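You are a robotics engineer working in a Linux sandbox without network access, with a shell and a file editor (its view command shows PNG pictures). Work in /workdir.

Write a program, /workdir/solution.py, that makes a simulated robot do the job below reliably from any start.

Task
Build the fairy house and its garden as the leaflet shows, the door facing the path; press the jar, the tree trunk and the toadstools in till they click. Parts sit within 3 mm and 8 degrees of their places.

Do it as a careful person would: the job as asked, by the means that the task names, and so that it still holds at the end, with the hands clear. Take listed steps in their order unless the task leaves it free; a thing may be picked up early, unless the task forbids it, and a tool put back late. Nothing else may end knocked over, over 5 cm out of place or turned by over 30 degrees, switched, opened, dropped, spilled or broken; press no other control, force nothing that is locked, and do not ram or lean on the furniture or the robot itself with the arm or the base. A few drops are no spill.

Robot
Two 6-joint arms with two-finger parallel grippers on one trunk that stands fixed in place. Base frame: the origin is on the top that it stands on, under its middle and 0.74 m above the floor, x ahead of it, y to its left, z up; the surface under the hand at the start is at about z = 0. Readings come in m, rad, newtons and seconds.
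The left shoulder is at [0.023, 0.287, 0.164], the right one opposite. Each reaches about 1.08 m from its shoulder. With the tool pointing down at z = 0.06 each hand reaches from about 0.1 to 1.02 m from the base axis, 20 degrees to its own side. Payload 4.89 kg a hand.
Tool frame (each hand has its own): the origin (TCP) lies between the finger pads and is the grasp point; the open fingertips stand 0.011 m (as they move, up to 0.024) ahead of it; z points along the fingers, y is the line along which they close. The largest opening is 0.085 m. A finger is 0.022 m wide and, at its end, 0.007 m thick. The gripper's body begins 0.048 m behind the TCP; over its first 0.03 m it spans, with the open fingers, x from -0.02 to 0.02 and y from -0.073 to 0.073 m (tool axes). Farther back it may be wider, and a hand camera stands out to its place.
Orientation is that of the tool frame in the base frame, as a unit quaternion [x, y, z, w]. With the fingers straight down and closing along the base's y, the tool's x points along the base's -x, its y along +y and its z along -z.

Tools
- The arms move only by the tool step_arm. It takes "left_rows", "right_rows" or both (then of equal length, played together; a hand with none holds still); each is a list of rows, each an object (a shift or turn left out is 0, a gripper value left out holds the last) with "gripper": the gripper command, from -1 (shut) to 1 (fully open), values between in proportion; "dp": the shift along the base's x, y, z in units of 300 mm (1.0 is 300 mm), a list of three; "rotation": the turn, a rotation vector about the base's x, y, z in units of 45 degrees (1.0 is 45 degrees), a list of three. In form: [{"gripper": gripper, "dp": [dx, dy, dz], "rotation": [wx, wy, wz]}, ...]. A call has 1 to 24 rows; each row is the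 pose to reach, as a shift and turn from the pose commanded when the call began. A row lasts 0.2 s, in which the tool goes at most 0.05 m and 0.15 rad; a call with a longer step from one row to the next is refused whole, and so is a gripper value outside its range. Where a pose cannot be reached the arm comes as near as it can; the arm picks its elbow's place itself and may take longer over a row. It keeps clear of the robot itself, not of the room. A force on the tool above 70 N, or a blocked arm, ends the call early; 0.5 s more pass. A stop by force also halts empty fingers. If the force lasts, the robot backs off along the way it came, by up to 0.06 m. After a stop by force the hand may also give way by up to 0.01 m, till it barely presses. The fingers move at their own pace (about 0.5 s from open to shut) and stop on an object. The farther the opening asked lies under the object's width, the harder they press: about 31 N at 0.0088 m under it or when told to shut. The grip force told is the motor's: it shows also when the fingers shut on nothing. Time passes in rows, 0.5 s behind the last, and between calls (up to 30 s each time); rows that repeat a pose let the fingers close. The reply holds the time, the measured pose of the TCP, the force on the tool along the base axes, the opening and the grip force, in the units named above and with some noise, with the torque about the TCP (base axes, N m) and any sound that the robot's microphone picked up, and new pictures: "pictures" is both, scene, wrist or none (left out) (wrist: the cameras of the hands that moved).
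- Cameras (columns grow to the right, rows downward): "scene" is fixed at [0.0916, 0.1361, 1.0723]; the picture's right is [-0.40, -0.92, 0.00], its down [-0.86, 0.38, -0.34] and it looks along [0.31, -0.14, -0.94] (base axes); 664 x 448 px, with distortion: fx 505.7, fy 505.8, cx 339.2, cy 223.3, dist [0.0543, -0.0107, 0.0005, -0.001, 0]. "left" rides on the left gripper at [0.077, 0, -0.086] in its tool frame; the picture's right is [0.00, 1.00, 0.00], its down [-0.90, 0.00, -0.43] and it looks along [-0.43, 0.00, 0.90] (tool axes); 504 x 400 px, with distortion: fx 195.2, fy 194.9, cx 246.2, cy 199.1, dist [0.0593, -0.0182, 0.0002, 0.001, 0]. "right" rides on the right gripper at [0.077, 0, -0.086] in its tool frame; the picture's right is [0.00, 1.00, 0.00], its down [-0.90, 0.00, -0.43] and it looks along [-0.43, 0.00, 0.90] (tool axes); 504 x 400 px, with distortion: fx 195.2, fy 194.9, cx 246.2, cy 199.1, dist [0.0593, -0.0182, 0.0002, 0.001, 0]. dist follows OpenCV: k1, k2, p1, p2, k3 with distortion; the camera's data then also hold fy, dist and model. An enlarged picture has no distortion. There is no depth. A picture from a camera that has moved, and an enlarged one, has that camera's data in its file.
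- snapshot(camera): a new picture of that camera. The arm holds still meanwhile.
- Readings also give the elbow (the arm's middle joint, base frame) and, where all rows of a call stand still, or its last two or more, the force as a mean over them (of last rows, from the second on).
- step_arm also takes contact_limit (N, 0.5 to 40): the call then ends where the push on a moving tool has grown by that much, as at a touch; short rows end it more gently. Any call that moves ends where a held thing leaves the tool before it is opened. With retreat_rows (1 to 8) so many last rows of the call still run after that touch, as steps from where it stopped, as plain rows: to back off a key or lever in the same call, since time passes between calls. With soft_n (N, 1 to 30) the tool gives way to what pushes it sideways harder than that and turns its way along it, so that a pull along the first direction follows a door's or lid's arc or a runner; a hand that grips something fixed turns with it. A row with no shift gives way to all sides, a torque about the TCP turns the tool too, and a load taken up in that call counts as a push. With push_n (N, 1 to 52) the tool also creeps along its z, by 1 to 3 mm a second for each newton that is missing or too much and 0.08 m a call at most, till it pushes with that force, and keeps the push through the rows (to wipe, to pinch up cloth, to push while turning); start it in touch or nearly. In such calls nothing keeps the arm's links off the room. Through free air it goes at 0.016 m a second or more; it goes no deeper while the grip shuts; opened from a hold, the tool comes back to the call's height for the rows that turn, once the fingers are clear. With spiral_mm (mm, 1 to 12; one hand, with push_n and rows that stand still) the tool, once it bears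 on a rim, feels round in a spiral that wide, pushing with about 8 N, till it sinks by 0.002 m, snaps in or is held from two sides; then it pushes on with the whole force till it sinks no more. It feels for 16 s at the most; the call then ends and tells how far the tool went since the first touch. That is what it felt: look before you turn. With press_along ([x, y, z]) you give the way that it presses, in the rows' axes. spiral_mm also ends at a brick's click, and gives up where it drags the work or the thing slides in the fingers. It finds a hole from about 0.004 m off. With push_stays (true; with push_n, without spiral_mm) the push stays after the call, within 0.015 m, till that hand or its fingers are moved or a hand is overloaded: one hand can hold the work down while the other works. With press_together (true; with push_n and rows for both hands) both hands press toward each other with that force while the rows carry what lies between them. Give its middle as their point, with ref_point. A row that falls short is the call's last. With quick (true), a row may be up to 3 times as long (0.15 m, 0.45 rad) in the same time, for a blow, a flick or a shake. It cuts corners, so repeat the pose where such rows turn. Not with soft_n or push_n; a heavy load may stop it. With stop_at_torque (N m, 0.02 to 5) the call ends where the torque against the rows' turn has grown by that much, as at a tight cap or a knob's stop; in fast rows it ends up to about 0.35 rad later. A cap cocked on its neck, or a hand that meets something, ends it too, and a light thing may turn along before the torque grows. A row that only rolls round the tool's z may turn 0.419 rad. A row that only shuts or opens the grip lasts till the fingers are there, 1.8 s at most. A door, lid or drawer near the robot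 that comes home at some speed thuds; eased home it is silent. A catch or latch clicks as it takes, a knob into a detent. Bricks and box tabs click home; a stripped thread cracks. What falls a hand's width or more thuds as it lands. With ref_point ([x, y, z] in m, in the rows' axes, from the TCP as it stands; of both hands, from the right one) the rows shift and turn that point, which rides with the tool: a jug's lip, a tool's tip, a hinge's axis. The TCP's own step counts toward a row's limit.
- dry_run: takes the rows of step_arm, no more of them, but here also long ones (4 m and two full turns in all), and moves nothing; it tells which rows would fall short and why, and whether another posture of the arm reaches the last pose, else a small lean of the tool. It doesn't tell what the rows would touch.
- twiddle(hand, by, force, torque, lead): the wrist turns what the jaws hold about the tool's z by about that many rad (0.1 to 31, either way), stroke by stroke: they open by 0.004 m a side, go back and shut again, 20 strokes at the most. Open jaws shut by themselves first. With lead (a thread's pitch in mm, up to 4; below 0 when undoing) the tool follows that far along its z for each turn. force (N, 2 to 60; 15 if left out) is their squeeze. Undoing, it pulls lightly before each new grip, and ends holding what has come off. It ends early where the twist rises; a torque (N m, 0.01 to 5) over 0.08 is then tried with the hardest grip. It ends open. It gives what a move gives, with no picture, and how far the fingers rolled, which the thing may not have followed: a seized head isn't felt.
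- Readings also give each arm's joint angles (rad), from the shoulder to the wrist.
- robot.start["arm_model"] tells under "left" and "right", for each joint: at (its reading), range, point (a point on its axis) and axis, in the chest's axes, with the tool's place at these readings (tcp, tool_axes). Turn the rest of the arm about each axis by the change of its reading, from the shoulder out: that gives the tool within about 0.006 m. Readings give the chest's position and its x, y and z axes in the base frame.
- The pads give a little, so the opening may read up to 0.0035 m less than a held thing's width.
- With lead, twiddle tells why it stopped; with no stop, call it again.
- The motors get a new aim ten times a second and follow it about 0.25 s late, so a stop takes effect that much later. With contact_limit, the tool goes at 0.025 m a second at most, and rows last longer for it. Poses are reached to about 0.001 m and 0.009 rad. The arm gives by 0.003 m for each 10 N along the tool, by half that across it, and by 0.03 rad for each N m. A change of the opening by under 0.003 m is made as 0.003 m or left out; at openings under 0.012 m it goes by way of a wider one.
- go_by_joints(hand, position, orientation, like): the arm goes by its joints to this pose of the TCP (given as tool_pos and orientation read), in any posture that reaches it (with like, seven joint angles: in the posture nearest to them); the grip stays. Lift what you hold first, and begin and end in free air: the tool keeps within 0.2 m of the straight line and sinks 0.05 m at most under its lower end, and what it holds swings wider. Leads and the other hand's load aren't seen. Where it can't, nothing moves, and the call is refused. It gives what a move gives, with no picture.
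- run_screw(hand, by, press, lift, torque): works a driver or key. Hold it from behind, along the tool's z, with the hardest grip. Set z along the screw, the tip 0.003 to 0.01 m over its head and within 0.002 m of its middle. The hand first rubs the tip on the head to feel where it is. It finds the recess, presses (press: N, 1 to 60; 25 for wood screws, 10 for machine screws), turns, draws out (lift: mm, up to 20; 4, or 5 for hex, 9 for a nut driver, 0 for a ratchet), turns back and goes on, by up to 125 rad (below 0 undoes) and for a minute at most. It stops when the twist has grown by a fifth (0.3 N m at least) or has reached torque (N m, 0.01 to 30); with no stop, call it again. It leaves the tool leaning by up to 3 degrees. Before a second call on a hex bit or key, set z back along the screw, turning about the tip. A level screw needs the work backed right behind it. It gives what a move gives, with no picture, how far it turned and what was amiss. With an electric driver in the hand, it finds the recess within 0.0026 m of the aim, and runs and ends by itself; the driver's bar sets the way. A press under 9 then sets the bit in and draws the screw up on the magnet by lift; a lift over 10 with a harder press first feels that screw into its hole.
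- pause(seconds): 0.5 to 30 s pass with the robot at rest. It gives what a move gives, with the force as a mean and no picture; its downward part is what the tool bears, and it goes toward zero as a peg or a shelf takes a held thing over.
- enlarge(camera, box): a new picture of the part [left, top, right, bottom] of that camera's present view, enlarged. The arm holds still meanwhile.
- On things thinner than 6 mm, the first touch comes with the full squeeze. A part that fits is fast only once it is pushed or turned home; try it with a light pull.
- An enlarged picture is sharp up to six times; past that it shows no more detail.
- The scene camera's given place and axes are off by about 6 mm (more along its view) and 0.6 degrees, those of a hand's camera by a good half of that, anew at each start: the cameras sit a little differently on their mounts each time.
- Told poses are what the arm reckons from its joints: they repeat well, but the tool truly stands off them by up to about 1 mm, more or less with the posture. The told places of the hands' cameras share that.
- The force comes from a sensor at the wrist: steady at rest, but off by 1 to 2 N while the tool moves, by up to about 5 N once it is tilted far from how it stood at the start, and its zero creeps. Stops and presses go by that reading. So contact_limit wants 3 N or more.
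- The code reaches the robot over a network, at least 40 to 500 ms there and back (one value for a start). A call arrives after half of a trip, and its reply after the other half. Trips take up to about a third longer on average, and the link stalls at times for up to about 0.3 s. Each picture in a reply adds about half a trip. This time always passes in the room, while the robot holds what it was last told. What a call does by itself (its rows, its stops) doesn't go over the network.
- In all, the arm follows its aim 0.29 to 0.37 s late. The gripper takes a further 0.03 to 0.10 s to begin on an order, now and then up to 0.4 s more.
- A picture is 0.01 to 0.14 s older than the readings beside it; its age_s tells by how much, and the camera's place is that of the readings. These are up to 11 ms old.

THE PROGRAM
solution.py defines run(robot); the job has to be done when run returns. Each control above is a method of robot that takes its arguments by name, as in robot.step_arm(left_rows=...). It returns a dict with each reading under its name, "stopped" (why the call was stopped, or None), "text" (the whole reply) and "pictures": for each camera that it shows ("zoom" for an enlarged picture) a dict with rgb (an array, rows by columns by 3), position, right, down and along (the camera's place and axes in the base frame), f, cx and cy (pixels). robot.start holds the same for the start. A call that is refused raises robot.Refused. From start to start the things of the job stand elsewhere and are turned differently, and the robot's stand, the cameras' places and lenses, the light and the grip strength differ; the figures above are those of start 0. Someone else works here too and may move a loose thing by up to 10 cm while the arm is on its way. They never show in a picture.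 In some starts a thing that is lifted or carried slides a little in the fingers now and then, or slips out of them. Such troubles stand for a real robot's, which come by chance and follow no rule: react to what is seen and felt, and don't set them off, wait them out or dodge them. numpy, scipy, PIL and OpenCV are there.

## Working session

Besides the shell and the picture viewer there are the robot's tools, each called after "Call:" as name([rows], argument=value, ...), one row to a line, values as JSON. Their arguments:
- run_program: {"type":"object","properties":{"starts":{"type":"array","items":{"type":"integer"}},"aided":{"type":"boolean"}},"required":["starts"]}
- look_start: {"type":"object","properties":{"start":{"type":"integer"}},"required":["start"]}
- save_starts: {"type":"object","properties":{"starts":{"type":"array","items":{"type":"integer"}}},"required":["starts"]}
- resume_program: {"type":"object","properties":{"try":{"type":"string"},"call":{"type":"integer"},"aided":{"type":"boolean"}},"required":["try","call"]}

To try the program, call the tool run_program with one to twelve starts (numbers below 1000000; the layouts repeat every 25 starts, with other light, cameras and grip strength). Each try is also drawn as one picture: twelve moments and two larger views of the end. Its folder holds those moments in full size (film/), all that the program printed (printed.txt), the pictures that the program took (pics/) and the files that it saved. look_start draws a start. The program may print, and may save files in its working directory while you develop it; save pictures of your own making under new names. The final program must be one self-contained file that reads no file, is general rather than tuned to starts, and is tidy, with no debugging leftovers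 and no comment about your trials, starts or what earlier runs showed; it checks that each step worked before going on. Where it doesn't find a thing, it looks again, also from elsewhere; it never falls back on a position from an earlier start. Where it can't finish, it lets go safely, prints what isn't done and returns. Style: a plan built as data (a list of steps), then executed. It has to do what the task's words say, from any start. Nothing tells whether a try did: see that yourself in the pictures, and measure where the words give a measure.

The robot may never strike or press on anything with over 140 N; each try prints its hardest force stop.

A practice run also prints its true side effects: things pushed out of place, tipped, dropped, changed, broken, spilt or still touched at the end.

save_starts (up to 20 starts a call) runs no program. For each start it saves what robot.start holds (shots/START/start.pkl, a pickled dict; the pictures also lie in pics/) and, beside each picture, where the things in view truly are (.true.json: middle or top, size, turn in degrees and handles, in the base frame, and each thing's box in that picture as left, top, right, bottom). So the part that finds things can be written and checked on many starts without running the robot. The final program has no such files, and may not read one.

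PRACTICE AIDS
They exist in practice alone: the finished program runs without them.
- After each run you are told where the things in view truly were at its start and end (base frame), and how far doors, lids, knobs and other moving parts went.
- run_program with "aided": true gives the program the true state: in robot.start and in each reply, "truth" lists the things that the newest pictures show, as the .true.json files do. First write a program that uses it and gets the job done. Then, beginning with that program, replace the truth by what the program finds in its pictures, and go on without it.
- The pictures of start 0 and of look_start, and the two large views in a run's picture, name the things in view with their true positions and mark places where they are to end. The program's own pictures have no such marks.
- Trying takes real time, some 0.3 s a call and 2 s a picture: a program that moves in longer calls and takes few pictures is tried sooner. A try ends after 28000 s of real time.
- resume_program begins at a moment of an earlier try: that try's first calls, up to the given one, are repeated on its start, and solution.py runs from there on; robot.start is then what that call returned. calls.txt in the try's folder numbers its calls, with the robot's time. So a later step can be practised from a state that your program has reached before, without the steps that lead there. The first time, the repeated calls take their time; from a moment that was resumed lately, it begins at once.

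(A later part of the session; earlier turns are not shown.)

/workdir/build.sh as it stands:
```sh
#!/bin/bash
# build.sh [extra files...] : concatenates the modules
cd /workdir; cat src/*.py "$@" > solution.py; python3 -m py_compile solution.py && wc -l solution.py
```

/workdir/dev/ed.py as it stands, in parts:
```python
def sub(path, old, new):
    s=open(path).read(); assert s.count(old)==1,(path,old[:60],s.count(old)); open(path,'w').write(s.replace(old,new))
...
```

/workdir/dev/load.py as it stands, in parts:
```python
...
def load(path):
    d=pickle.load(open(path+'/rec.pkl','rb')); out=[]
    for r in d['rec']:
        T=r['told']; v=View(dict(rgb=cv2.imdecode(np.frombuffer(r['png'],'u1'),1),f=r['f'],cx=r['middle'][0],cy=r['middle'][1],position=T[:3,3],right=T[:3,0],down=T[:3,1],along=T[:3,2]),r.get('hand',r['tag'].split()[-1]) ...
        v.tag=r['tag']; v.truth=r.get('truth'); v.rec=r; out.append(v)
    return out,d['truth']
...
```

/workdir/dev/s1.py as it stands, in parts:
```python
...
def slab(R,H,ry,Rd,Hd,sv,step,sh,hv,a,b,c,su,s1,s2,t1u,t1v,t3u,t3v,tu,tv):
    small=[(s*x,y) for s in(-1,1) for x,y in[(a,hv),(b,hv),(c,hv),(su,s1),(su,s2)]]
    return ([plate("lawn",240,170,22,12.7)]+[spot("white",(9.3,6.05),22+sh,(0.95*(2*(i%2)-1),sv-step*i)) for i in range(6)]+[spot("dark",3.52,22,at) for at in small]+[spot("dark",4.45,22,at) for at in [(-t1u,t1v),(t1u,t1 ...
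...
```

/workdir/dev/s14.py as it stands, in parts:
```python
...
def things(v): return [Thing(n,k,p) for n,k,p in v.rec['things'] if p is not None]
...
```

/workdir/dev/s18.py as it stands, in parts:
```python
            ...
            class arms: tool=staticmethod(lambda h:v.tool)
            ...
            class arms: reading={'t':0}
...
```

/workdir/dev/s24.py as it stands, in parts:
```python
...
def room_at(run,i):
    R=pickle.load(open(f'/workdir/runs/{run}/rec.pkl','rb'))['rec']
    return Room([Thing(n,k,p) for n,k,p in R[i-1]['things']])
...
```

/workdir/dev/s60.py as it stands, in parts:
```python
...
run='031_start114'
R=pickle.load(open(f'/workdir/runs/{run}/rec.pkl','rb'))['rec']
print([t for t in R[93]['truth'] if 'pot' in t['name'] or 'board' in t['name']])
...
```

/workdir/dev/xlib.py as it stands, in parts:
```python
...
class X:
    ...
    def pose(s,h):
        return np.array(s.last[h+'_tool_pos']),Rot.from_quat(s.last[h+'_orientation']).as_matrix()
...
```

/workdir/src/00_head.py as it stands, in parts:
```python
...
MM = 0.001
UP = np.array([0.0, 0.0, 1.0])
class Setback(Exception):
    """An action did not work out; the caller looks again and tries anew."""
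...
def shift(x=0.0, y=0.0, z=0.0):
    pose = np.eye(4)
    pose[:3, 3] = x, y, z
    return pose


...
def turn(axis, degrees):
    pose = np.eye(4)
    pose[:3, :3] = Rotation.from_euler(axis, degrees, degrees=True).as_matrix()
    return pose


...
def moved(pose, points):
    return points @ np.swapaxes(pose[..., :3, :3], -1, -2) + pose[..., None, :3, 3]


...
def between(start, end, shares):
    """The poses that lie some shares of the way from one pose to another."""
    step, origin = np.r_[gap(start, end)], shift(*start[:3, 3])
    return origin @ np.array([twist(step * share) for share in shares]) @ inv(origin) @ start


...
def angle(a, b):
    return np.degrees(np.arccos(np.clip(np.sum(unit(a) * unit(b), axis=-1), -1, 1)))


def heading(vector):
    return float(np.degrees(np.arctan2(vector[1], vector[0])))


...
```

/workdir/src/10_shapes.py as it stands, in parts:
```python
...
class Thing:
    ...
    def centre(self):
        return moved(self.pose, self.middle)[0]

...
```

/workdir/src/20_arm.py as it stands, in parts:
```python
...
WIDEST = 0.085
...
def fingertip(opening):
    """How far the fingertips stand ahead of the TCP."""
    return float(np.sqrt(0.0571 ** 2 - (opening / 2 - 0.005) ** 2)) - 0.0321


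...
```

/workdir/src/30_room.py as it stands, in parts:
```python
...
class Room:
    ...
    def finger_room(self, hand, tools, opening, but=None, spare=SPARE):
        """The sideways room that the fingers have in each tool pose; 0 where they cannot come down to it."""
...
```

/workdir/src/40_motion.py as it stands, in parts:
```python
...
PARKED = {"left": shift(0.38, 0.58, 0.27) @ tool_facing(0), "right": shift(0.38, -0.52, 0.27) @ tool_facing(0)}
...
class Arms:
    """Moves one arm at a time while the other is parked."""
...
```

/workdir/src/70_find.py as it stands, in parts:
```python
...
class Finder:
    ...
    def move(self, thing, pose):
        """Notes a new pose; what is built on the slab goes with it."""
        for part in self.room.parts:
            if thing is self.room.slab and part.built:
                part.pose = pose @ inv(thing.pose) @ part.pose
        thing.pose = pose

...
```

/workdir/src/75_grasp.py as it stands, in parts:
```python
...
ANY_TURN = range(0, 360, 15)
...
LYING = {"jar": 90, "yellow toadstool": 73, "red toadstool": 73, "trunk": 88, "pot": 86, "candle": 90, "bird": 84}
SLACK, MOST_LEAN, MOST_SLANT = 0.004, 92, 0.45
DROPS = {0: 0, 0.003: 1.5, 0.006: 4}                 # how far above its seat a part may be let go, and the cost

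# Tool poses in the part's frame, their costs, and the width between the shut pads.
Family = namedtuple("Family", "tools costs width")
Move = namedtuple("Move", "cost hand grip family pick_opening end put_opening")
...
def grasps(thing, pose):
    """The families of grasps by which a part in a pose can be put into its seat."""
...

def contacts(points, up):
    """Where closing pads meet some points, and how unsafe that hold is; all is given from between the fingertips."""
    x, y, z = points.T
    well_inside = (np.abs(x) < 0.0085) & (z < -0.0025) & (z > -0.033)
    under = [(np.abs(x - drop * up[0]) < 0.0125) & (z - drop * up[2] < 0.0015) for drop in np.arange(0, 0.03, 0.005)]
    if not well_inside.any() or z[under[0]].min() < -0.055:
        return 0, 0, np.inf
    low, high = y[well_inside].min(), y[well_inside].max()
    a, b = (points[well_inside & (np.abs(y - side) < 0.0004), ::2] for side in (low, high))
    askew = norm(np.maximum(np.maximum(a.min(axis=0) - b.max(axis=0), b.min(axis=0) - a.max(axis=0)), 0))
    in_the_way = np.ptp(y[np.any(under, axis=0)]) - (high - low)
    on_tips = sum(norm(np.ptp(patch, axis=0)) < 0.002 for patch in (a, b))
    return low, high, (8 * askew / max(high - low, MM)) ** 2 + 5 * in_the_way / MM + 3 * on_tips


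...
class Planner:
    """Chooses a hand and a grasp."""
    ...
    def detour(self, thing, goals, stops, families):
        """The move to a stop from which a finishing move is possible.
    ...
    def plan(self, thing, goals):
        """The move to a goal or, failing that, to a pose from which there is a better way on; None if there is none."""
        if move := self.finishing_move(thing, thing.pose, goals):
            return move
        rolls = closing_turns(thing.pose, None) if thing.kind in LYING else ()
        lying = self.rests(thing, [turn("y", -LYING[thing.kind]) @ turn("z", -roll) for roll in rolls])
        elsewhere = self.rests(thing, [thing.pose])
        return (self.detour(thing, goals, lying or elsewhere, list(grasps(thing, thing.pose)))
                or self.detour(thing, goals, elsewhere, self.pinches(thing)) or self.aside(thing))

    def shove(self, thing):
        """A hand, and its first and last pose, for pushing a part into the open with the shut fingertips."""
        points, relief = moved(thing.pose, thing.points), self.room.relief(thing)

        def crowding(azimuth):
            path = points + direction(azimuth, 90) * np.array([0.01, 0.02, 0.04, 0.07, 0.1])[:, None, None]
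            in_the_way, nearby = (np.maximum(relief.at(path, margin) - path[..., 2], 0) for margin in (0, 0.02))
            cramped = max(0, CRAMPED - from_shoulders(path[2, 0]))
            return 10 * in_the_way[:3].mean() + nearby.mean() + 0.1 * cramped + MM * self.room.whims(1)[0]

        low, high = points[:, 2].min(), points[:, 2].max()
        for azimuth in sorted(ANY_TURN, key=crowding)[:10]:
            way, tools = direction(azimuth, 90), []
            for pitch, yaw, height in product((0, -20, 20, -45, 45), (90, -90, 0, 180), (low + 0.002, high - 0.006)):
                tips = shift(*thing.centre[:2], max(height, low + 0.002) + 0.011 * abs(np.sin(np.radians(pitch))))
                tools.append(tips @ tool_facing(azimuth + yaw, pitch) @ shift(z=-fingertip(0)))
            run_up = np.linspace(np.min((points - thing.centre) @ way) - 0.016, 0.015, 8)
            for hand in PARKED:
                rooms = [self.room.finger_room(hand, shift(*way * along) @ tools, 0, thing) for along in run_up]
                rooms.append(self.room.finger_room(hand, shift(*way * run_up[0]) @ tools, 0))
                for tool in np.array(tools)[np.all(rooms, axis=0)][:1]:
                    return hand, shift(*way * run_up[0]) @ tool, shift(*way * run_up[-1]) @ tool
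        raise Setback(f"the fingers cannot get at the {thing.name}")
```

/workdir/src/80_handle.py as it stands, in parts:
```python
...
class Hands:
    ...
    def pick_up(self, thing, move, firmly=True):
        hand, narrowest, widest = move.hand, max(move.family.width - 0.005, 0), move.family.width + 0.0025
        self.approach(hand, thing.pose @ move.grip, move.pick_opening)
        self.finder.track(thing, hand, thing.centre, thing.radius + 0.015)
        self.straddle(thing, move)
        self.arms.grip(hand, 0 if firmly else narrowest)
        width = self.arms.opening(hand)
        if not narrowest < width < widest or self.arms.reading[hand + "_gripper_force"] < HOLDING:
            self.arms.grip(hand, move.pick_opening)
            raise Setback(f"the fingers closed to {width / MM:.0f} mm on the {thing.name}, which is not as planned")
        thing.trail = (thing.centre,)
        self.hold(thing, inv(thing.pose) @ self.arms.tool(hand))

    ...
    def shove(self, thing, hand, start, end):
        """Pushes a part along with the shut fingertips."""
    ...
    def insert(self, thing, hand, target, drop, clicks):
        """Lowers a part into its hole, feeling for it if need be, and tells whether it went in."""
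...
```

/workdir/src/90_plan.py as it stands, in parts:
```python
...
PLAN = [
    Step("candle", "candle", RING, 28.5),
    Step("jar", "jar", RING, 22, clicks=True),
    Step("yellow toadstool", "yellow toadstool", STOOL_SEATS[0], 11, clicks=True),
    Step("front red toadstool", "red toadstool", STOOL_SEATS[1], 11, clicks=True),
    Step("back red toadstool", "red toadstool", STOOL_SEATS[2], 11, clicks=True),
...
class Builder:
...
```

```bash
cd /workdir; cat src/70_find.py; sed -n '/^class Eyes/,$p' src/50_view.py; sed -n '/^class Thing/,$p' src/10_shapes.py
```

```text
# ---------------------------------------------------------------- keeping track of the things

SURE, LIKELY = 0.5, 0.34                 # scores of a match
CONVINCING = 0.62                        # merit of a match
SIDES = {"left": 1, "right": -1}
TABLE_MIDDLE = np.array([0.4, 0.05, 0.0])
MOUNT_PLAY = np.array([0.003] * 3 + [0.006] * 3)
LEVEL_NUDGE = np.array([0.003, 0.003, 1e-4, 1e-6, 1e-6, 0.03])
SLIDE = np.array([0.003, 0.0003, 0.003, 0.015, 0.15, 0.03])
SLIDE_OF_A_BALL = np.array([0.004, 0.0003, 0.004, 0.015, 0.015, 0.015])
SWIVEL = np.array([0.001, 0.0005, 0.001, 0.1, 0.05, 0.15])
LONG_SLIDES = [shift(z=0.006), shift(z=-0.006), shift(x=0.005), shift(x=-0.005)]
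SEARCH_ORDER = ["roof", "crown", "arch", "trunk", "pot", "bird", "yellow toadstool", "red toadstool", "jar", "candle",
                "fence"]


class Finder:
    """Keeps the poses of the things in the room up to date."""

    def __init__(self, eyes):
        self.eyes, self.arms, self.room = eyes, eyes.arms, eyes.room

    def hand_for(self, place):
        beside = place[1] - (TABLE_MIDDLE if self.room.slab.pose is None else self.room.slab.centre)[1]
        return self.arms.active if self.arms.active and abs(beside) < 0.13 else "left" if beside >= 0 else "right"

    def sweep(self, place, radius, distance, count, taken=(), **wishes):
        """Pictures of a place from several sides."""
        views = []
        for _ in range(count):
            hand = self.hand_for(place)
            views.append(self.eyes.look(hand, place, radius, distance, taken=[*taken, *views], **wishes))
        return views

    def find_support(self, thing, views, place, span, least=CONVINCING):
        others = [other for other in self.room.known(thing) if not other.built]
        match = pinpoint(thing, best_views(views, place, 5), others, place, span, Relief([]), 4)
        if match.merit > least:
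            self.move(thing, match.pose)
        return match.merit > least

    def move(self, thing, pose):
        """Notes a new pose; what is built on the slab goes with it."""
        for part in self.room.parts:
            if thing is self.room.slab and part.built:
                part.pose = pose @ inv(thing.pose) @ part.pose
        thing.pose = pose

    def find_slab(self):
        """Finds the slab and the leaflet from high up; the more pictures there are, the paler the leaflet may be."""
        views, slab = [], self.room.slab
        for across, least in ((0, CONVINCING), (0.12, 0.55), (-0.12, 0.45)):
            views += self.sweep(TABLE_MIDDLE + (0, across, 0), 0.34, 0.42, 2, views, lean=14)
            if (self.find_support(slab, views, TABLE_MIDDLE, 0.24)
                    and self.find_support(self.room.leaflet, views, slab.centre + (0.2, 0, 0), 0.2, least)):
                return views
        raise Setback("the slab and the leaflet are not to be seen")

    def check_slab(self):
        """Measures the slab's pose anew, and gives the pictures."""
        slab = self.room.slab
        views = self.sweep(slab.centre + 0.02 * UP, 0.15, 0.32, 3)
        fit = refine(slab, slab.pose, views, self.room.known(slab), FLATLY)
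        if fit.support > 0.45:
            self.move(slab, fit.pose)
        elif not self.find_support(slab, views, slab.centre, 0.13):
            raise Setback("the slab is not to be seen")
        return views

    def calibrate(self, hand):
        """Measures how a camera sits on its hand, from pictures of the slab with the hand turned several ways."""
        slab, views = self.room.slab, []
        for yaw, azimuth in ((-70, 90), (0, 180), (70, 270), (0, 0)):
            eyes = [slab.centre + distance * direction(azimuth, lean) for lean in (14, 0) for distance in (0.27, 0.31)]
            facing = tool_facing(yaw + 25 * SIDES[hand]) @ shift(*-CAMERA[:3, 3])
            tools = np.array([shift(*eye) @ facing for eye in eyes])
            for tool in tools[self.room.aloft(hand, tools, WIDEST, spare=SPARE)][:1]:
                self.arms.go(hand, tool)
                views.append(self.eyes.shoot(hand, slab.centre, 0.13))
        if len(views) < 2 or not self.find_support(slab, views, slab.centre, 0.04):
            raise Setback("the slab is not where it was")
        reaches = (7, 6, 4, 3, 2, 1.2, 0.8, 0.8)
        fit = refine(slab, slab.pose, views, [], FLATLY, reaches=reaches, mount_leeway=MOUNT_PLAY)
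        if fit.support < 0.45:
            raise Setback("the pictures of the slab do not agree")
        slab.pose, self.eyes.mounts[hand] = fit.pose, self.eyes.mounts[hand] @ fit.mount
        return views

    def map_the_table(self):
        """Finds the slab, the leaflet, the two boards and all parts."""
        views, slab, leaflet, beside = self.find_slab(), self.room.slab, self.room.leaflet, {}
        for hand, side in SIDES.items():
            views += self.calibrate(hand)
            beside[hand] = slab.centre + (-0.03, 0.27 * side, 0)
            views += self.sweep(beside[hand], 0.2, 0.38, 3)
        views += self.sweep(slab.centre, 0.2, 0.38, 2)
        for view in views:
            view.camera = view.told @ self.eyes.mounts[view.hand]
        leaflet.pose = refine(leaflet, leaflet.pose, views, [slab], FLATLY, reaches=(8, 5, 3, 2)).pose
        for hand, place in beside.items():
            board = self.room.things[hand + " board"]
            if not (self.find_support(board, views, place, 0.15)
                    or self.find_support(board, self.sweep(place, 0.3, 0.42, 3, views), place, 0.25)):
                raise Setback(f"the {board.name} is not to be seen")
        self.search(views, slab.centre, 0.6)
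        self.search_everywhere(views)

    def search(self, views, place, span):
        """Looks for the missing parts in some pictures, and goes closer where these leave a doubt."""
        room = self.room
        for least, kind in product((SURE, LIKELY), SEARCH_ORDER):
            wanted = [part for part in room.missing() if part.kind == kind]
            for hunch in hunches(wanted[0], views, room.known(), place, span, 3 + 2 * len(wanted)) if wanted else ():
                match = pinpoint(wanted[0], best_views(views, hunch), room.known(), hunch, 0.027, room.ground(hunch), 2)
                if match.score > least:
                    wanted[0].pose = match.pose
                    if least == SURE or self.examine(wanted[0]):
                        wanted.pop(0)
                if not wanted:
                    break

    def search_everywhere(self, taken=()):
        for ahead, across in product((0.05, -0.13), (-0.2, -0.4, 0, 0.2, 0.4)):
            if self.room.missing():
                place = self.room.slab.centre + (ahead, across, 0)
                with suppress(Setback):
                    self.search(self.sweep(place, 0.15, 0.32, 3, taken), place, 0.2)

    def examine(self, thing):
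        """Looks closely at a part where it is thought to be, and tells whether it is there."""
        place, others, jar = thing.centre, self.room.known(thing), thing.kind == "jar"
        views = []

        def look(count, lean):
            views.extend(self.sweep(place, thing.radius + 0.022, 0.22, count, views, thing=thing, lean=lean))

        for count in (2, 1):
            look(count, 45 if jar else 27)
            match = pinpoint(thing, views, others, place, 0.02, self.room.ground(place), guesses=[thing.pose])
            if not 0.25 < match.score < SURE + 0.05:
                break
        if match.score < LIKELY + 0.06:
            thing.pose, thing.trail = None, (place,)
            return False
        pose = match.pose
        if thing.kind == "bird":
            pose = refine(thing, pose @ turn("z", beak_turn(thing, pose, views)), views, others).pose
            pose = pose @ turn("z", beak_turn(thing, pose, views))
        if thing.kind == "crown" and not self.room.things["bird"].built:
            while (bored := along_the_bore(thing, pose, views)) is None and len(views) < 6:
                look(1, 45)
            pose = pose if bored is None else refine(thing, bored, views, others).pose
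        pose = self.room.settled(thing, thing.upright(pose))
        if jar:
            pose = max(pose, pose @ UPENDED, key=lambda way: stonework(way, views))
            while (door := door_turn(pose, views)) is None and pose[2, 2] > 0.99 and len(views) < 6:
                look(1, 45)
            thing.facing_known = door is not None and pose[2, 2] > 0.99
            pose = pose @ turn("z", door or 0)
        thing.pose = pose
        return True

    def look_round(self, place):
        """Checks the loose parts near a place, and searches there for those that are missing."""
        views = self.sweep(place, 0.15, 0.32, 3)
        doubtful = {part: part.pose for part in self.room.parts
                    if part.pose is not None and not part.built and len(near := best_views(views, part.centre)) > 1
                    and agreement(part, part.pose, near, self.room.known(part)) < 0.25}
        for part in doubtful:
            part.pose = None
        self.search(views, place, 0.22)
        for part, pose in doubtful.items():
            part.pose = pose if part.pose is None else part.pose

    def locate(self, thing):
        """Measures a part's pose, searching ever wider if it is not where it was."""
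        if thing.pose is not None and self.examine(thing):
            return
        for place in [*thing.trail, None]:
            self.search_everywhere() if place is None else self.look_round(place * (1, 1, 0))
            if thing.pose is not None and self.examine(thing):
                return
        raise Setback(f"the {thing.name} is not to be seen")

    def track(self, thing, hand, place, radius, held=()):
        """Checks from where the hand is that a thing has not been moved, and corrects a part's place.

        A thing that the part in the hand hides is taken to be where it was.
        """
        view = self.eyes.shoot(hand, place, radius)
        others = [*self.room.known(thing), *held]
        fit = refine(thing, thing.pose, [view], others, LEVEL_NUDGE, reaches=(3, 2, 1.2, 0.8, 0.8))
        if held and fit.hidden:
            return
        if fit.support < 0.35 or norm(moved(fit.pose, thing.middle)[0] - thing.centre) > 0.004:
            thing.built = False
            raise Setback(f"the {thing.name} is not where it was")
        thing.pose = thing.pose if thing is self.room.slab else fit.pose

    def in_hand(self, thing, hand, grip, by_the_head):
        """The tool's pose in the frame of the part that it holds, which may have slid from `grip`."""
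        tool = self.arms.tool(hand)
        view = self.eyes.shoot(hand, moved(tool @ inv(grip), thing.middle)[0], thing.radius + 0.012)
        pads = tool @ shift(-0.008 * by_the_head, 0, fingertip(view.opening) - 0.007)
        leeway = SWIVEL if by_the_head else SLIDE_OF_A_BALL if thing.kind == "crown" else SLIDE
        fits = [refine(thing, tool @ slide @ inv(grip), [view], self.room.known(), leeway, pads,
                       reaches=(4, 3, 2, 1.2, 0.8, 0.6)) for slide in [shift()] + ([] if by_the_head else LONG_SLIDES)]
        fit = max(fits, key=lambda fit: fit.support + 0.08 * (fit is fits[0]))
        if fit.support < 0.35:
            raise Setback(f"the {thing.name} has slid in the fingers")
        seen = inv(fit.pose) @ tool
        return turn("z", heading(grip[:3, 1]) - heading(seen[:3, 1])) @ seen


class Eyes:
    def __init__(self, robot, arms):
        self.robot, self.arms, self.room = robot, arms, arms.room
        self.mounts = {hand: np.eye(4) for hand in PARKED}

    def shoot(self, hand, target, radius):
        """An enlarged picture of the ball round a target, from where the hand is."""
        lens, tool = self.robot.start["pictures"][hand], self.arms.tool(hand)
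        local = moved(inv(tool @ CAMERA), target)[0]
        half = np.clip(lens["f"] * radius / local[2], PICTURE[1] / 12, PICTURE[1] / 2) * PICTURE / PICTURE[1]
        middle = np.clip(local[:2] / local[2] * lens["f"] + (lens["cx"], lens["cy"]), half, PICTURE - half)
        box = [int(round(edge)) for edge in (*(middle - half), *(middle + half))]
        picture = self.robot.enlarge(camera=hand, box=box)["pictures"]["zoom"]
        return View(picture, hand, self.mounts[hand], tool, self.arms.opening(hand))

    def viewpoint(self, hand, target, radius, distance, taken=(), lean=27, thing=None):
        """A free tool pose for seeing a target: from a new side, at about this lean, and with little travel."""
        sides = np.array(LEANS)
        cost = np.abs(angle(sides, UP) - lean) / 15 + 2 * self.room.whims(len(sides))
        for view in taken:
            cost = cost + np.maximum(0, 48 - angle(sides, view.eye - target)) / 6
        sight = target + sides[:, None] * np.arange(0.012, 0.25, 0.004)[:, None]
        cost = cost + 3 * sum(~self.room.relief(thing).below(sight, margin, 0) for margin in (0, 0.01))
        tools, costs = [], []
        for (way, way_cost), farther in product(zip(sides, cost), (0, 0.03, 0.06, 0.1)):
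            cameras = shift(*(target + way * (distance + farther))) @ LOOKS @ shift(*-CAMERA[:3, 3])
            local = -way @ (cameras @ CAMERA)[:, :3, :3]
            spread = np.degrees(np.arctan(radius / (distance + farther)))
            across, down = np.degrees(np.arctan2(local[:, :2], local[:, 2:])).T
            framed = (down + min(spread, 22) < 6) & (down > -32) & (np.abs(across) < max(40 - spread, 14))
            tools.append(cameras[framed])
            costs.append((way_cost + 20 * farther + np.abs(across) / 40 + np.abs(down + 14) / 40)[framed])
        tools, costs = np.concatenate(tools), np.concatenate(costs)
        travel = joints_for(hand, tools) - joints_for(hand, self.arms.tool(hand))
        costs = costs + np.nan_to_num(norm(travel, axis=1), nan=99) + angle(tools[:, :3, 2], -UP) / 40
        for best in islice(self.usable(hand, tools, np.argsort(costs), target, radius), 8):
            if self.arms.way(hand, self.arms.tool(hand), tools[best]) is not None:
                return tools[best], costs[best]
        return None, np.inf

    def usable(self, hand, tools, order, target, radius):
        """Goes through the numbers of the tool poses that are free and have the target in sight."""
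        for batch in np.array_split(order, len(order) // 50 + 1):
            for opening in (WIDEST, 0):
                batch = batch[self.room.aloft(hand, tools[batch], opening, spare=SPARE)]
            if len(batch):
                yield from batch[self.room.in_sight(hand, tools[batch], target, radius)]

    def look(self, hand, target, radius, distance=0.22, **wishes):
        """Goes to a viewpoint and takes a picture; the other hand takes over if this one cannot get there."""
        tool, cost = self.viewpoint(hand, target, radius, distance, **wishes)
        if cost > 9:
            other_tool, other_cost = self.viewpoint(OTHER[hand], target, radius, distance, **wishes)
            if other_cost + 4 < cost:
                hand, tool = OTHER[hand], other_tool
        if tool is None:
            raise Setback("no camera can be brought to see the place")
        self.arms.go(hand, tool)
        self.arms.grip(hand, WIDEST)
        return self.shoot(hand, target, radius)


class Thing:
    name: str
    kind: str
    pose: np.ndarray = None         # None while it is not known, or the thing is in a hand
    trail: tuple = ()               # the places where to look for it first if it goes missing
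    built: bool = False
    clicked: bool = False
    facing_known: bool = True

    @property
    def pieces(self):
        return SHAPES[self.kind]

    @cached_property
    def points(self):
        return np.vstack([piece.points for piece in self.pieces])

    @cached_property
    def middle(self):
        return (self.points.min(axis=0) + self.points.max(axis=0)) / 2

    @cached_property
    def radius(self):
        return norm(self.points - self.middle, axis=1).max()

    @property
    def centre(self):
        return moved(self.pose, self.middle)[0]

    @property
    def top(self):
        return moved(self.pose, self.points[:, 2].max() * UP)[0]

    def upright(self, pose):
        """The pose with a slight lean taken out."""
        axis = pose[:3, 2] * np.sign(pose[2, 2])
        if angle(axis, UP) > 7:
            return pose
        middle = shift(*moved(pose, self.middle)[0])
        return middle @ twist(np.r_[0, 0, 0, np.cross(axis, UP)]) @ inv(middle) @ pose
```

```bash
cd /workdir; cp -r src src_v31; python3 - <<'E'
import sys; sys.path.insert(0,'dev')
from ed import sub, between
p='src/75_grasp.py'
sub(p,'''# Tool poses in the part's frame, their costs, and the width between the shut pads.
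Family = namedtuple("Family", "tools costs width")''','''# Tool poses in the part's frame, their costs, the width between the pads, and how far it may shrink as they shut.
Family = namedtuple("Family", "tools costs width shrink", defaults=(0.0,))''')
sub(p,'''SLACK, MOST_LEAN''','''RODS = ("pot", "trunk", "candle")
SLACK, MOST_LEAN''')
sub(p,'''def contacts(points, up):''','''def skew_grasps(thing, pose):
    """The families of grasps that are askew on a lying rod, which the pads turn straight as they shut."""
    lying = thing.kind in RODS and pose[2, 2] < 0.5
    for family, skew in product(grasps(thing, pose) if lying else (), (-15, 15, -30, 30)):
        to_pads = shift(z=fingertip(family.width) - 0.007)
        pads = pose @ family.tools @ to_pads
        pads[:, :3, :3] = turn("z", skew)[:3, :3] @ pads[:, :3, :3]
        tools = inv(pose) @ pads @ inv(to_pads)
        width = 2 * np.abs(moved(inv(tools), thing.points)[..., 1]).max()
        if width < WIDEST - SLACK:
            yield Family(tools, family.costs + abs(skew) / 15, width, width - family.width)


def contacts(points, up):''')
sub(p,'''        return (self.detour(thing, goals, lying or elsewhere, list(grasps(thing, thing.pose)))
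''','''        return (self.detour(thing, goals, lying or elsewhere, list(grasps(thing, thing.pose)))
                or self.detour(thing, goals, elsewhere, list(skew_grasps(thing, thing.pose)))
''')
between(p,'''            run_up = np.linspace(''','''        raise Setback(f"the fingers cannot get at''','''            for behind, hand in product((0.016, 0.028), PARKED):
                run_up = np.linspace(np.min((points - thing.centre) @ way) - behind, 0.015, 8)
                rooms = [self.room.finger_room(hand, shift(*way * along) @ tools, 0, thing) for along in run_up]
                rooms.append(self.room.finger_room(hand, shift(*way * run_up[0]) @ tools, 0))
                for tool in np.array(tools)[np.all(rooms, axis=0)][:1]:
                    return hand, shift(*way * run_up[0]) @ tool, shift(*way * run_up[-1]) @ tool
''')
sub(p,'''            for pitch, yaw, height in product((0, -20, 20, -45, 45), (90, -90, 0, 180), (low + 0.002, high - 0.006)):''','''            for pitch, yaw, height in product(SHOVE_PITCHES, (90, -90, 0, 180), (low + 0.002, high - 0.006)):''')
sub(p,'''DROPS = {''','''SHOVE_PITCHES = (0, -20, 20, -35, 35, -50, 50, -65, 65)
DROPS = {''')
p='src/80_handle.py'
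sub(p,'''        hand, narrowest, widest = move.hand, max(move.family.width - 0.005, 0), move.family.width + 0.0025
''','''        hand, family = move.hand, move.family
        narrowest, widest = max(family.width - family.shrink - 0.005, 0), family.width + 0.0025
''')
E
grep -n "def moved" -A5 src/00_head.py; grep -n "^def inv\|import inv\|inv," src/00_head.py; sed -n '/def shove/,$p' src/75_grasp.py; ls runs/031_start114/pics | head -4
cat > dev/mkresume.py <<'E'
"""mkresume.py RUN PIC FIRST LAST -> dev/resume.py ; resume at the call number printed"""
import sys,pickle,json,numpy as np
run,pic,first,last=sys.argv[1],int(sys.argv[2]),sys.argv[3],sys.argv[4]
R=pickle.load(open(f'/workdir/runs/{run}/rec.pkl','rb'))['rec']; r=R[pic-1]
mounts={x['hand']:(np.linalg.inv(x['told'])@x['camera']).tolist() for x in R[:pic]}
lens={h:{k:json.load(open(f'/workdir/runs/{run}/pics/000_{h}.json'))[k] for k in ('f','cx','cy')} for h in ('left','right')}
open('/workdir/dev/resume.py','w').write(f'''
def _prep(self):
    P={ {n:None if p is None else p.tolist() for n,k,p in r['things']} }
    for n,p in P.items(): self.room.things[n].pose=None if p is None else np.array(p)
    self.finder.eyes.mounts={{h:np.array(m) for h,m in {mounts}.items()}}
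    self.arms.robot.start=dict(self.arms.robot.start,pictures={lens})
    self.arms.active={r['hand']!r}
    names=[s.name for s in PLAN]
    for s in PLAN[:names.index({first!r})]: t=self.room.things[s.name]; t.built=True; t.clicked=s.clicks
    _b=self.build
    self.build=lambda s: None if self.room.things[s.name].built or names.index(s.name)>names.index({last!r}) else _b(s)
    self.inspect=lambda: []; self.mend=lambda s: None
Builder.prepare=_prep
''')
print('call',r['n'])
E
python3 dev/mkresume.py 031_start114 93 "chimney pot" "chimney pot"
```

```text
51:def moved(pose, points):
52-    return points @ np.swapaxes(pose[..., :3, :3], -1, -2) + pose[..., None, :3, 3]
53-
54-
55-def gap(start, end):
56-    """The shift and the rotation vector, in base axes, that lead from one pose to another."""
16:from numpy.linalg import inv, norm
    def shove(self, thing):
        """A hand, and its first and last pose, for pushing a part into the open with the shut fingertips."""
        points, relief = moved(thing.pose, thing.points), self.room.relief(thing)

        def crowding(azimuth):
            path = points + direction(azimuth, 90) * np.array([0.01, 0.02, 0.04, 0.07, 0.1])[:, None, None]
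            in_the_way, nearby = (np.maximum(relief.at(path, margin) - path[..., 2], 0) for margin in (0, 0.02))
            cramped = max(0, CRAMPED - from_shoulders(path[2, 0]))
            return 10 * in_the_way[:3].mean() + nearby.mean() + 0.1 * cramped + MM * self.room.whims(1)[0]

        low, high = points[:, 2].min(), points[:, 2].max()
        for azimuth in sorted(ANY_TURN, key=crowding)[:10]:
            way, tools = direction(azimuth, 90), []
            for pitch, yaw, height in product(SHOVE_PITCHES, (90, -90, 0, 180), (low + 0.002, high - 0.006)):
                tips = shift(*thing.centre[:2], max(height, low + 0.002) + 0.011 * abs(np.sin(np.radians(pitch))))
                tools.append(tips @ tool_facing(azimuth + yaw, pitch) @ shift(z=-fingertip(0)))
            for behind, hand in product((0.016, 0.028), PARKED):
                run_up = np.linspace(np.min((points - thing.centre) @ way) - behind, 0.015, 8)
                rooms = [self.room.finger_room(hand, shift(*way * along) @ tools, 0, thing) for along in run_up]
                rooms.append(self.room.finger_room(hand, shift(*way * run_up[0]) @ tools, 0))
                for tool in np.array(tools)[np.all(rooms, axis=0)][:1]:
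                    return hand, shift(*way * run_up[0]) @ tool, shift(*way * run_up[-1]) @ tool
        raise Setback(f"the fingers cannot get at the {thing.name}")


000_left.json
000_left.png
000_right.json
000_right.png
call 376
```

```bash
cd /workdir; ./build.sh; cd dev; cat > s64.py <<'E'
from s24 import *
import time
np.set_printoptions(linewidth=200,suppress=True)
class Rb: start={}
def go(run,pic,name,whim=0):
    room=room_at(run,pic); arms=Arms(Rb,room); pl=Planner(arms); th=room.things[name]; arms.active='left'; room.whim=whim
    step=[s for s in PLAN if s.name==th.name][0]
    seat=room.slab.pose @ shift(*np.r_[step.at, step.height] * MM); goals=[seat@turn('z',y) for y in ANY_TURN]
    t=time.time(); m=pl.plan(th,goals); print(run,th.centre.round(3),'dir %.0f'%heading(th.pose[:3,2]),'t %.1f'%(time.time()-t))
    if m:
        T=th.pose@m.grip; print('  ',m.hand,'cost %.1f w %.1f shrink %.1f open %.0f'%(m.cost,m.family.width*1000,m.family.shrink*1000,m.pick_opening*1000),'lean %.0f toward %.0f'%(angle(T[:3,2],-UP),heading(-T[:3,2])),'closing %.0f'%heading(T[:3,1]),m.end[:3,3].round(3))
    t=time.time()
    try:
        h,a,b=pl.shove(th); print('   shove',h,a[:3,3].round(3),b[:3,3].round(3),'lean %.0f toward %.0f'%(angle(a[:3,2],-UP),heading(-a[:3,2])),'t %.1f'%(time.time()-t))
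    except Setback as e: print('  ',e,'t %.1f'%(time.time()-t))
if __name__=='__main__':
    go('031_start114',94,'chimney pot'); go('031_start114',103,'chimney pot');go('031_start114',154,'chimney pot')
E
OPENBLAS_NUM_THREADS=1 python3 s64.py; grep -h "chimney pot" ../runs/031_start118/log.txt ../runs/027_start90/log.txt | grep -E "examine|PLAN" | cut -c1-150
```

```text
2075 solution.py
031_start114 [0.211 0.437 0.008] dir 85 t 2.0
   left cost 7.9 w 38.2 shrink 22.2 open 52 lean 66 toward 55 closing 145 [0.381 0.376 0.025]
   shove left [0.209 0.436 0.031] [0.247 0.446 0.031] lean 65 toward 15 t 0.6
031_start114 [0.157 0.459 0.008] dir 53 t 17.3
   the fingers cannot get at the chimney pot t 4.5
031_start114 [0.157 0.451 0.008] dir 114 t 15.7
   the fingers cannot get at the chimney pot t 4.8
 876.8 examine chimney pot pic 122 0.80 [227.5, 338.0, 7.7] tilt 89 dir 67 yaw 157 True | err [0.5, -1.0, -0.3] true tilt 88 yaw 167.0
 876.8 PLAN chimney pot #488 left cost 3.3 w 24 open 38/38 lean 34/34 to [285.0, 252.9, 25.7] tilt 89 dir 67 yaw 157 
 910.6 examine chimney pot pic 125 0.74 [284.8, 253.2, 25.7] tilt 89 dir 67 yaw 157 True | err [0.8, -0.8, -0.3] true tilt 88 yaw 167.0
 910.6 PLAN chimney pot #505 left cost 4.3 w 16 open 30/30 lean 14/75 to [358.6, -46.5, 146.0] tilt 0 dir 30 yaw 31 SEAT
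 947.6 examine chimney pot pic 130 0.76 [358.7, -46.7, 146.7] tilt 0 dir 134 yaw 33 True | err [-0.3, -0.7, 0.7] true tilt 0 yaw 121.0
 913.3 examine chimney pot pic 111 0.79 [233.6, 137.8, 7.6] tilt 88 dir -90 yaw -0 True | err [0.6, -0.2, -0.4] true tilt 88 yaw 1.0
 913.3 PLAN chimney pot #436 left cost 1.4 w 14 open 28/28 lean 0/0 to [255.0, 195.9, 25.6] tilt 88 dir -60 yaw 30 
 956.9 examine chimney pot pic 114 0.77 [256.1, 196.6, 25.7] tilt 89 dir -60 yaw 30 True | err [1.1, 0.6, -0.3] true tilt 88 yaw 32.0
 956.9 PLAN chimney pot #455 left cost 4.2 w 16 open 30/30 lean 14/75 to [325.4, 0.9, 146.0] tilt 0 dir -3 yaw 45 SEAT
 998.6 examine chimney pot pic 119 0.72 [325.9, 1.1, 146.6] tilt 0 dir -128 yaw 46 True | err [0.9, 0.1, 0.6] true tilt 0 yaw 82.0
```

```bash
cd /workdir; ./build.sh dev/resume.py dev/rec.py
```

```text
2178 solution.py
```

Call:
resume_program(try="031_start114", call=376, aided=true)

```text
start 114: the program ran to its end; ended at 1293 s after 234 calls; force stops 0; side effects: none; picture: runs/035_start114/film.png
truly, at the start (base frame, m): garden slab middle [0.332, 0.059, 0.016], turned -91.0 degrees; small electric candle middle [0.215, 0.219, 0.037], turned 90.0 degrees; spotted roof middle [0.35, 0.361, 0.043], turned 91.0 degrees; tree crown middle [0.238, 0.371, 0.037], turned 91.0 degrees; little bird middle [0.27, 0.318, 0.024], turned -89.0 degrees; picket fence middle [0.175, -0.168, 0.029], turned -90.0 degrees; picket fence middle [0.175, -0.262, 0.029], turned -90.0 degrees; picket fence middle [0.23, -0.168, 0.029], turned -90.0 degrees; picket fence middle [0.23, -0.262, 0.029], turned -90.0 degrees; garden arch middle [0.35, -0.215, 0.042], turned -90.0 degrees; cottage jar middle [0.364, 0.269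, 0.057], turned -54.0 degrees; tree trunk middle [0.305, 0.243, 0.043], turned 91.0 degrees; toadstool middle [0.238, -0.342, 0.01], turned -64.0 degrees; toadstool middle [0.366, -0.348, 0.01], turned -46.0 degrees; toadstool middle [0.241, -0.1, 0.01], turned -152.0 degrees; fairy house leaflet middle [0.539, 0.027, 0.133], turned -90.0 degrees
truly, at the end (base frame, m): garden slab middle [0.332, 0.059, 0.016], turned -91.0 degrees; spotted roof middle [0.363, 0.059, 0.117], turned 43.0 degrees; chimney pot middle [0.214, 0.427, 0.008], turned -138.0 degrees; tree crown middle [0.389, 0.145, 0.081], turned 63.0 degrees; little bird middle [0.39, 0.145, 0.106], turned -91.0 degrees; picket fence middle [0.175, -0.168, 0.029], turned -90.0 degrees; picket fence middle [0.175, -0.262, 0.029], turned -90.0 degrees; picket fence middle [0.23, -0.168, 0.029], turned -90.0 degrees; picket fence middle [0.23, -0.262, 0.029], turned -90.0 degrees; garden arch middle [0.35, -0.215, 0.042], turned -90.0 degrees; cottage jar middle [0.362, 0.058, 0.061], turned -90.0 degrees; tree trunk middle [0.389, 0.144, 0.047], turned 80.0 degrees; toadstool middle [0.383, -0.02, 0.032], turned 162.0 degrees; toadstool middle [0.309, 0.001, 0.032], turned -78.0 degrees; toadstool middle [0.312, 0.118, 0.032], turned -157.0 degrees; yellow t-shirt middle [0.483, 0.619, 0.032], its own corners (two of the hem, then the upper outer ends) [[0.404, 0.615, 0.001], [0.476, 0.623, 0.001], [0.532, 0.521, 0.001], [0.428, 0.696, 0.001]], the middle of its top edge [0.567, 0.596, 0.005], 21% lying open
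chimney pot: the fingers closed to 11 mm on the chimney pot, which is not as planned; trying again
chimney pot: the fingers cannot get at the chimney pot; trying again
chimney pot: the fingers cannot get at the chimney pot; trying again
chimney pot: the fingers cannot get at the chimney pot; trying again
chimney pot: the fingers cannot get at the chimney pot; trying again
chimney pot: the fingers cannot get at the chimney pot; trying again
chimney pot: the fingers cannot get at the chimney pot; trying again
chimney pot: the fingers cannot get at the chimney pot; trying again
chimney pot: the fingers cannot get at the chimney pot; trying again
chimney pot: the fingers cannot get at the chimney pot; trying again
chimney pot: the fingers cannot get at the chimney pot; trying again
chimney pot: the fingers cannot get at the chimney pot; trying again
Stopped: the chimney pot could not be put in its place. Not done: chimney pot, left side fence, left front fence, right front fence, right side fence, arch
97 pictures, t 1293.3 cpu 198
```

```bash
cd /workdir; grep -v hunch runs/035_start114/log.txt | cut -c1-190 | head -24; ls runs/035_start114/film | head -14
```

```text
 717.5 examine chimney pot pic 2 0.82 [210.8, 436.8, 7.7] tilt 88 dir 85 yaw 175 True | err [-0.2, 0.8, -0.3] true tilt 88 yaw 174.0
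 717.5 PLAN chimney pot #6 left cost 7.9 w 38 open 52/52 lean 66/66 to [375.0, 389.9, 25.7] tilt 88 dir 115 yaw -155 
 724.5 track chimney pot pic 3 sup 1.00 moved [0.4, 1.1, 0.0] | err [0.3, 1.9, -0.3] true tilt 88 yaw 174.0
 729.4   lower short 0.1
 732.7   ! pick_up the fingers closed to 11 mm on the chimney pot, which is not as planned
 732.7   ! transfer the fingers closed to 11 mm on the chimney pot, which is not as planned
 749.2 check_slab sup 0.92 [331.3, 60.2, 16.0] tilt 0 dir -27 yaw -91 | err [-0.7, 1.2, -0.0] true tilt 0 yaw -91.0
 767.3 examine chimney pot pic 11 0.76 [212.8, 428.2, 7.6] tilt 88 dir 133 yaw -137 True | err [-1.2, 1.2, -0.4] true tilt 88 yaw -138.0
 800.1 check_slab sup 0.91 [331.6, 59.7, 16.0] tilt 0 dir -28 yaw -91 | err [-0.4, 0.7, -0.0] true tilt 0 yaw -91.0
 818.9 examine chimney pot pic 19 0.75 [213.0, 428.1, 7.6] tilt 88 dir 133 yaw -137 True | err [-1.0, 1.1, -0.4] true tilt 88 yaw -138.0
 848.0 check_slab sup 0.96 [331.4, 59.8, 16.0] tilt 0 dir -57 yaw -91 | err [-0.6, 0.8, -0.0] true tilt 0 yaw -91.0
 864.9 examine chimney pot pic 27 0.78 [212.9, 427.9, 7.7] tilt 88 dir 133 yaw -137 True | err [-1.1, 0.9, -0.3] true tilt 88 yaw -138.0
 894.0 check_slab sup 0.95 [331.9, 59.8, 16.0] tilt 0 dir -57 yaw -91 | err [-0.1, 0.8, -0.0] true tilt 0 yaw -91.0
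 919.6 examine chimney pot pic 35 0.75 [213.1, 428.1, 7.6] tilt 88 dir 132 yaw -138 True | err [-0.9, 1.1, -0.4] true tilt 88 yaw -138.0
 949.8 check_slab sup 0.90 [331.4, 59.7, 16.0] tilt 0 dir -63 yaw -91 | err [-0.6, 0.7, -0.0] true tilt 0 yaw -91.0
 965.1 examine chimney pot pic 43 0.79 [213.4, 427.9, 7.6] tilt 88 dir 133 yaw -136 True | err [-0.6, 0.9, -0.4] true tilt 88 yaw -138.0
 993.1 check_slab sup 0.93 [331.4, 59.5, 16.0] tilt 0 dir -71 yaw -91 | err [-0.6, 0.5, -0.0] true tilt 0 yaw -91.0
1010.9 examine chimney pot pic 51 0.75 [213.5, 427.7, 7.6] tilt 87 dir 133 yaw -136 True | err [-0.5, 0.7, -0.4] true tilt 88 yaw -138.0
1040.5 check_slab sup 0.88 [331.4, 59.7, 16.0] tilt 0 dir -85 yaw -91 | err [-0.6, 0.7, -0.0] true tilt 0 yaw -91.0
1060.0 examine chimney pot pic 59 0.77 [213.4, 427.8, 7.6] tilt 87 dir 133 yaw -136 True | err [-0.6, 0.8, -0.4] true tilt 88 yaw -138.0
1088.8 check_slab sup 0.94 [331.6, 59.7, 16.0] tilt 0 dir -97 yaw -91 | err [-0.4, 0.7, -0.0] true tilt 0 yaw -91.0
1102.0 examine chimney pot pic 67 0.77 [212.8, 428.5, 7.6] tilt 88 dir 132 yaw -137 True | err [-1.2, 1.5, -0.4] true tilt 88 yaw -138.0
1132.7 check_slab sup 0.91 [331.4, 60.3, 16.0] tilt 0 dir -114 yaw -91 | err [-0.6, 1.3, -0.0] true tilt 0 yaw -91.0
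1151.0 examine chimney pot pic 75 0.80 [213.3, 428.0, 7.7] tilt 88 dir 133 yaw -137 True | err [-0.7, 1.0, -0.3] true tilt 88 yaw -138.0
00_0s.png
01_43s.png
02_87s.png
03_146s.png
04_208s.png
05_294s.png
06_408s.png
07_563s.png
08_786s.png
09_936s.png
10_1097s.png
11_1293s.png
```

```bash
cd /workdir; cat dev/s17.py; ./build.sh; cd dev; OPENBLAS_NUM_THREADS=1 python3 s17.py 035_start114 1,2,3,4,5,6 2>&1 | tail -5
```

```text
import sys,pickle,cv2,numpy as np
def pics(spec,out='a.png',cols=4,scale=.7):
    ims=[]
    for run,idx in spec:
        R=pickle.load(open(f'/workdir/runs/{run}/rec.pkl','rb'))['rec']
        for i in idx:
            im=cv2.imdecode(np.frombuffer(R[i-1]['png'],np.uint8),1)[...,::-1].copy(); im=cv2.resize(im,None,fx=scale,fy=scale,interpolation=cv2.INTER_AREA)
            cv2.putText(im,f"{run[4:]} {i} {R[i-1]['tag'][:18]}",(3,12),0,.42,(0,0,255),1); ims.append(im)
    H=max(i.shape[0] for i in ims);W=max(i.shape[1] for i in ims)
    ims=[np.pad(i,((0,H-i.shape[0]),(0,W-i.shape[1]),(0,0))) for i in ims]
    while len(ims)%cols: ims.append(ims[0]*0)
    cv2.imwrite('/workdir/dev/'+out,np.vstack([np.hstack(ims[i:i+cols]) for i in range(0,len(ims),cols)]))
if __name__=='__main__':
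    a=sys.argv[1:]; pics([(a[i],list(map(int,a[i+1].split(',')))) for i in range(0,len(a),2)])
2075 solution.py
```

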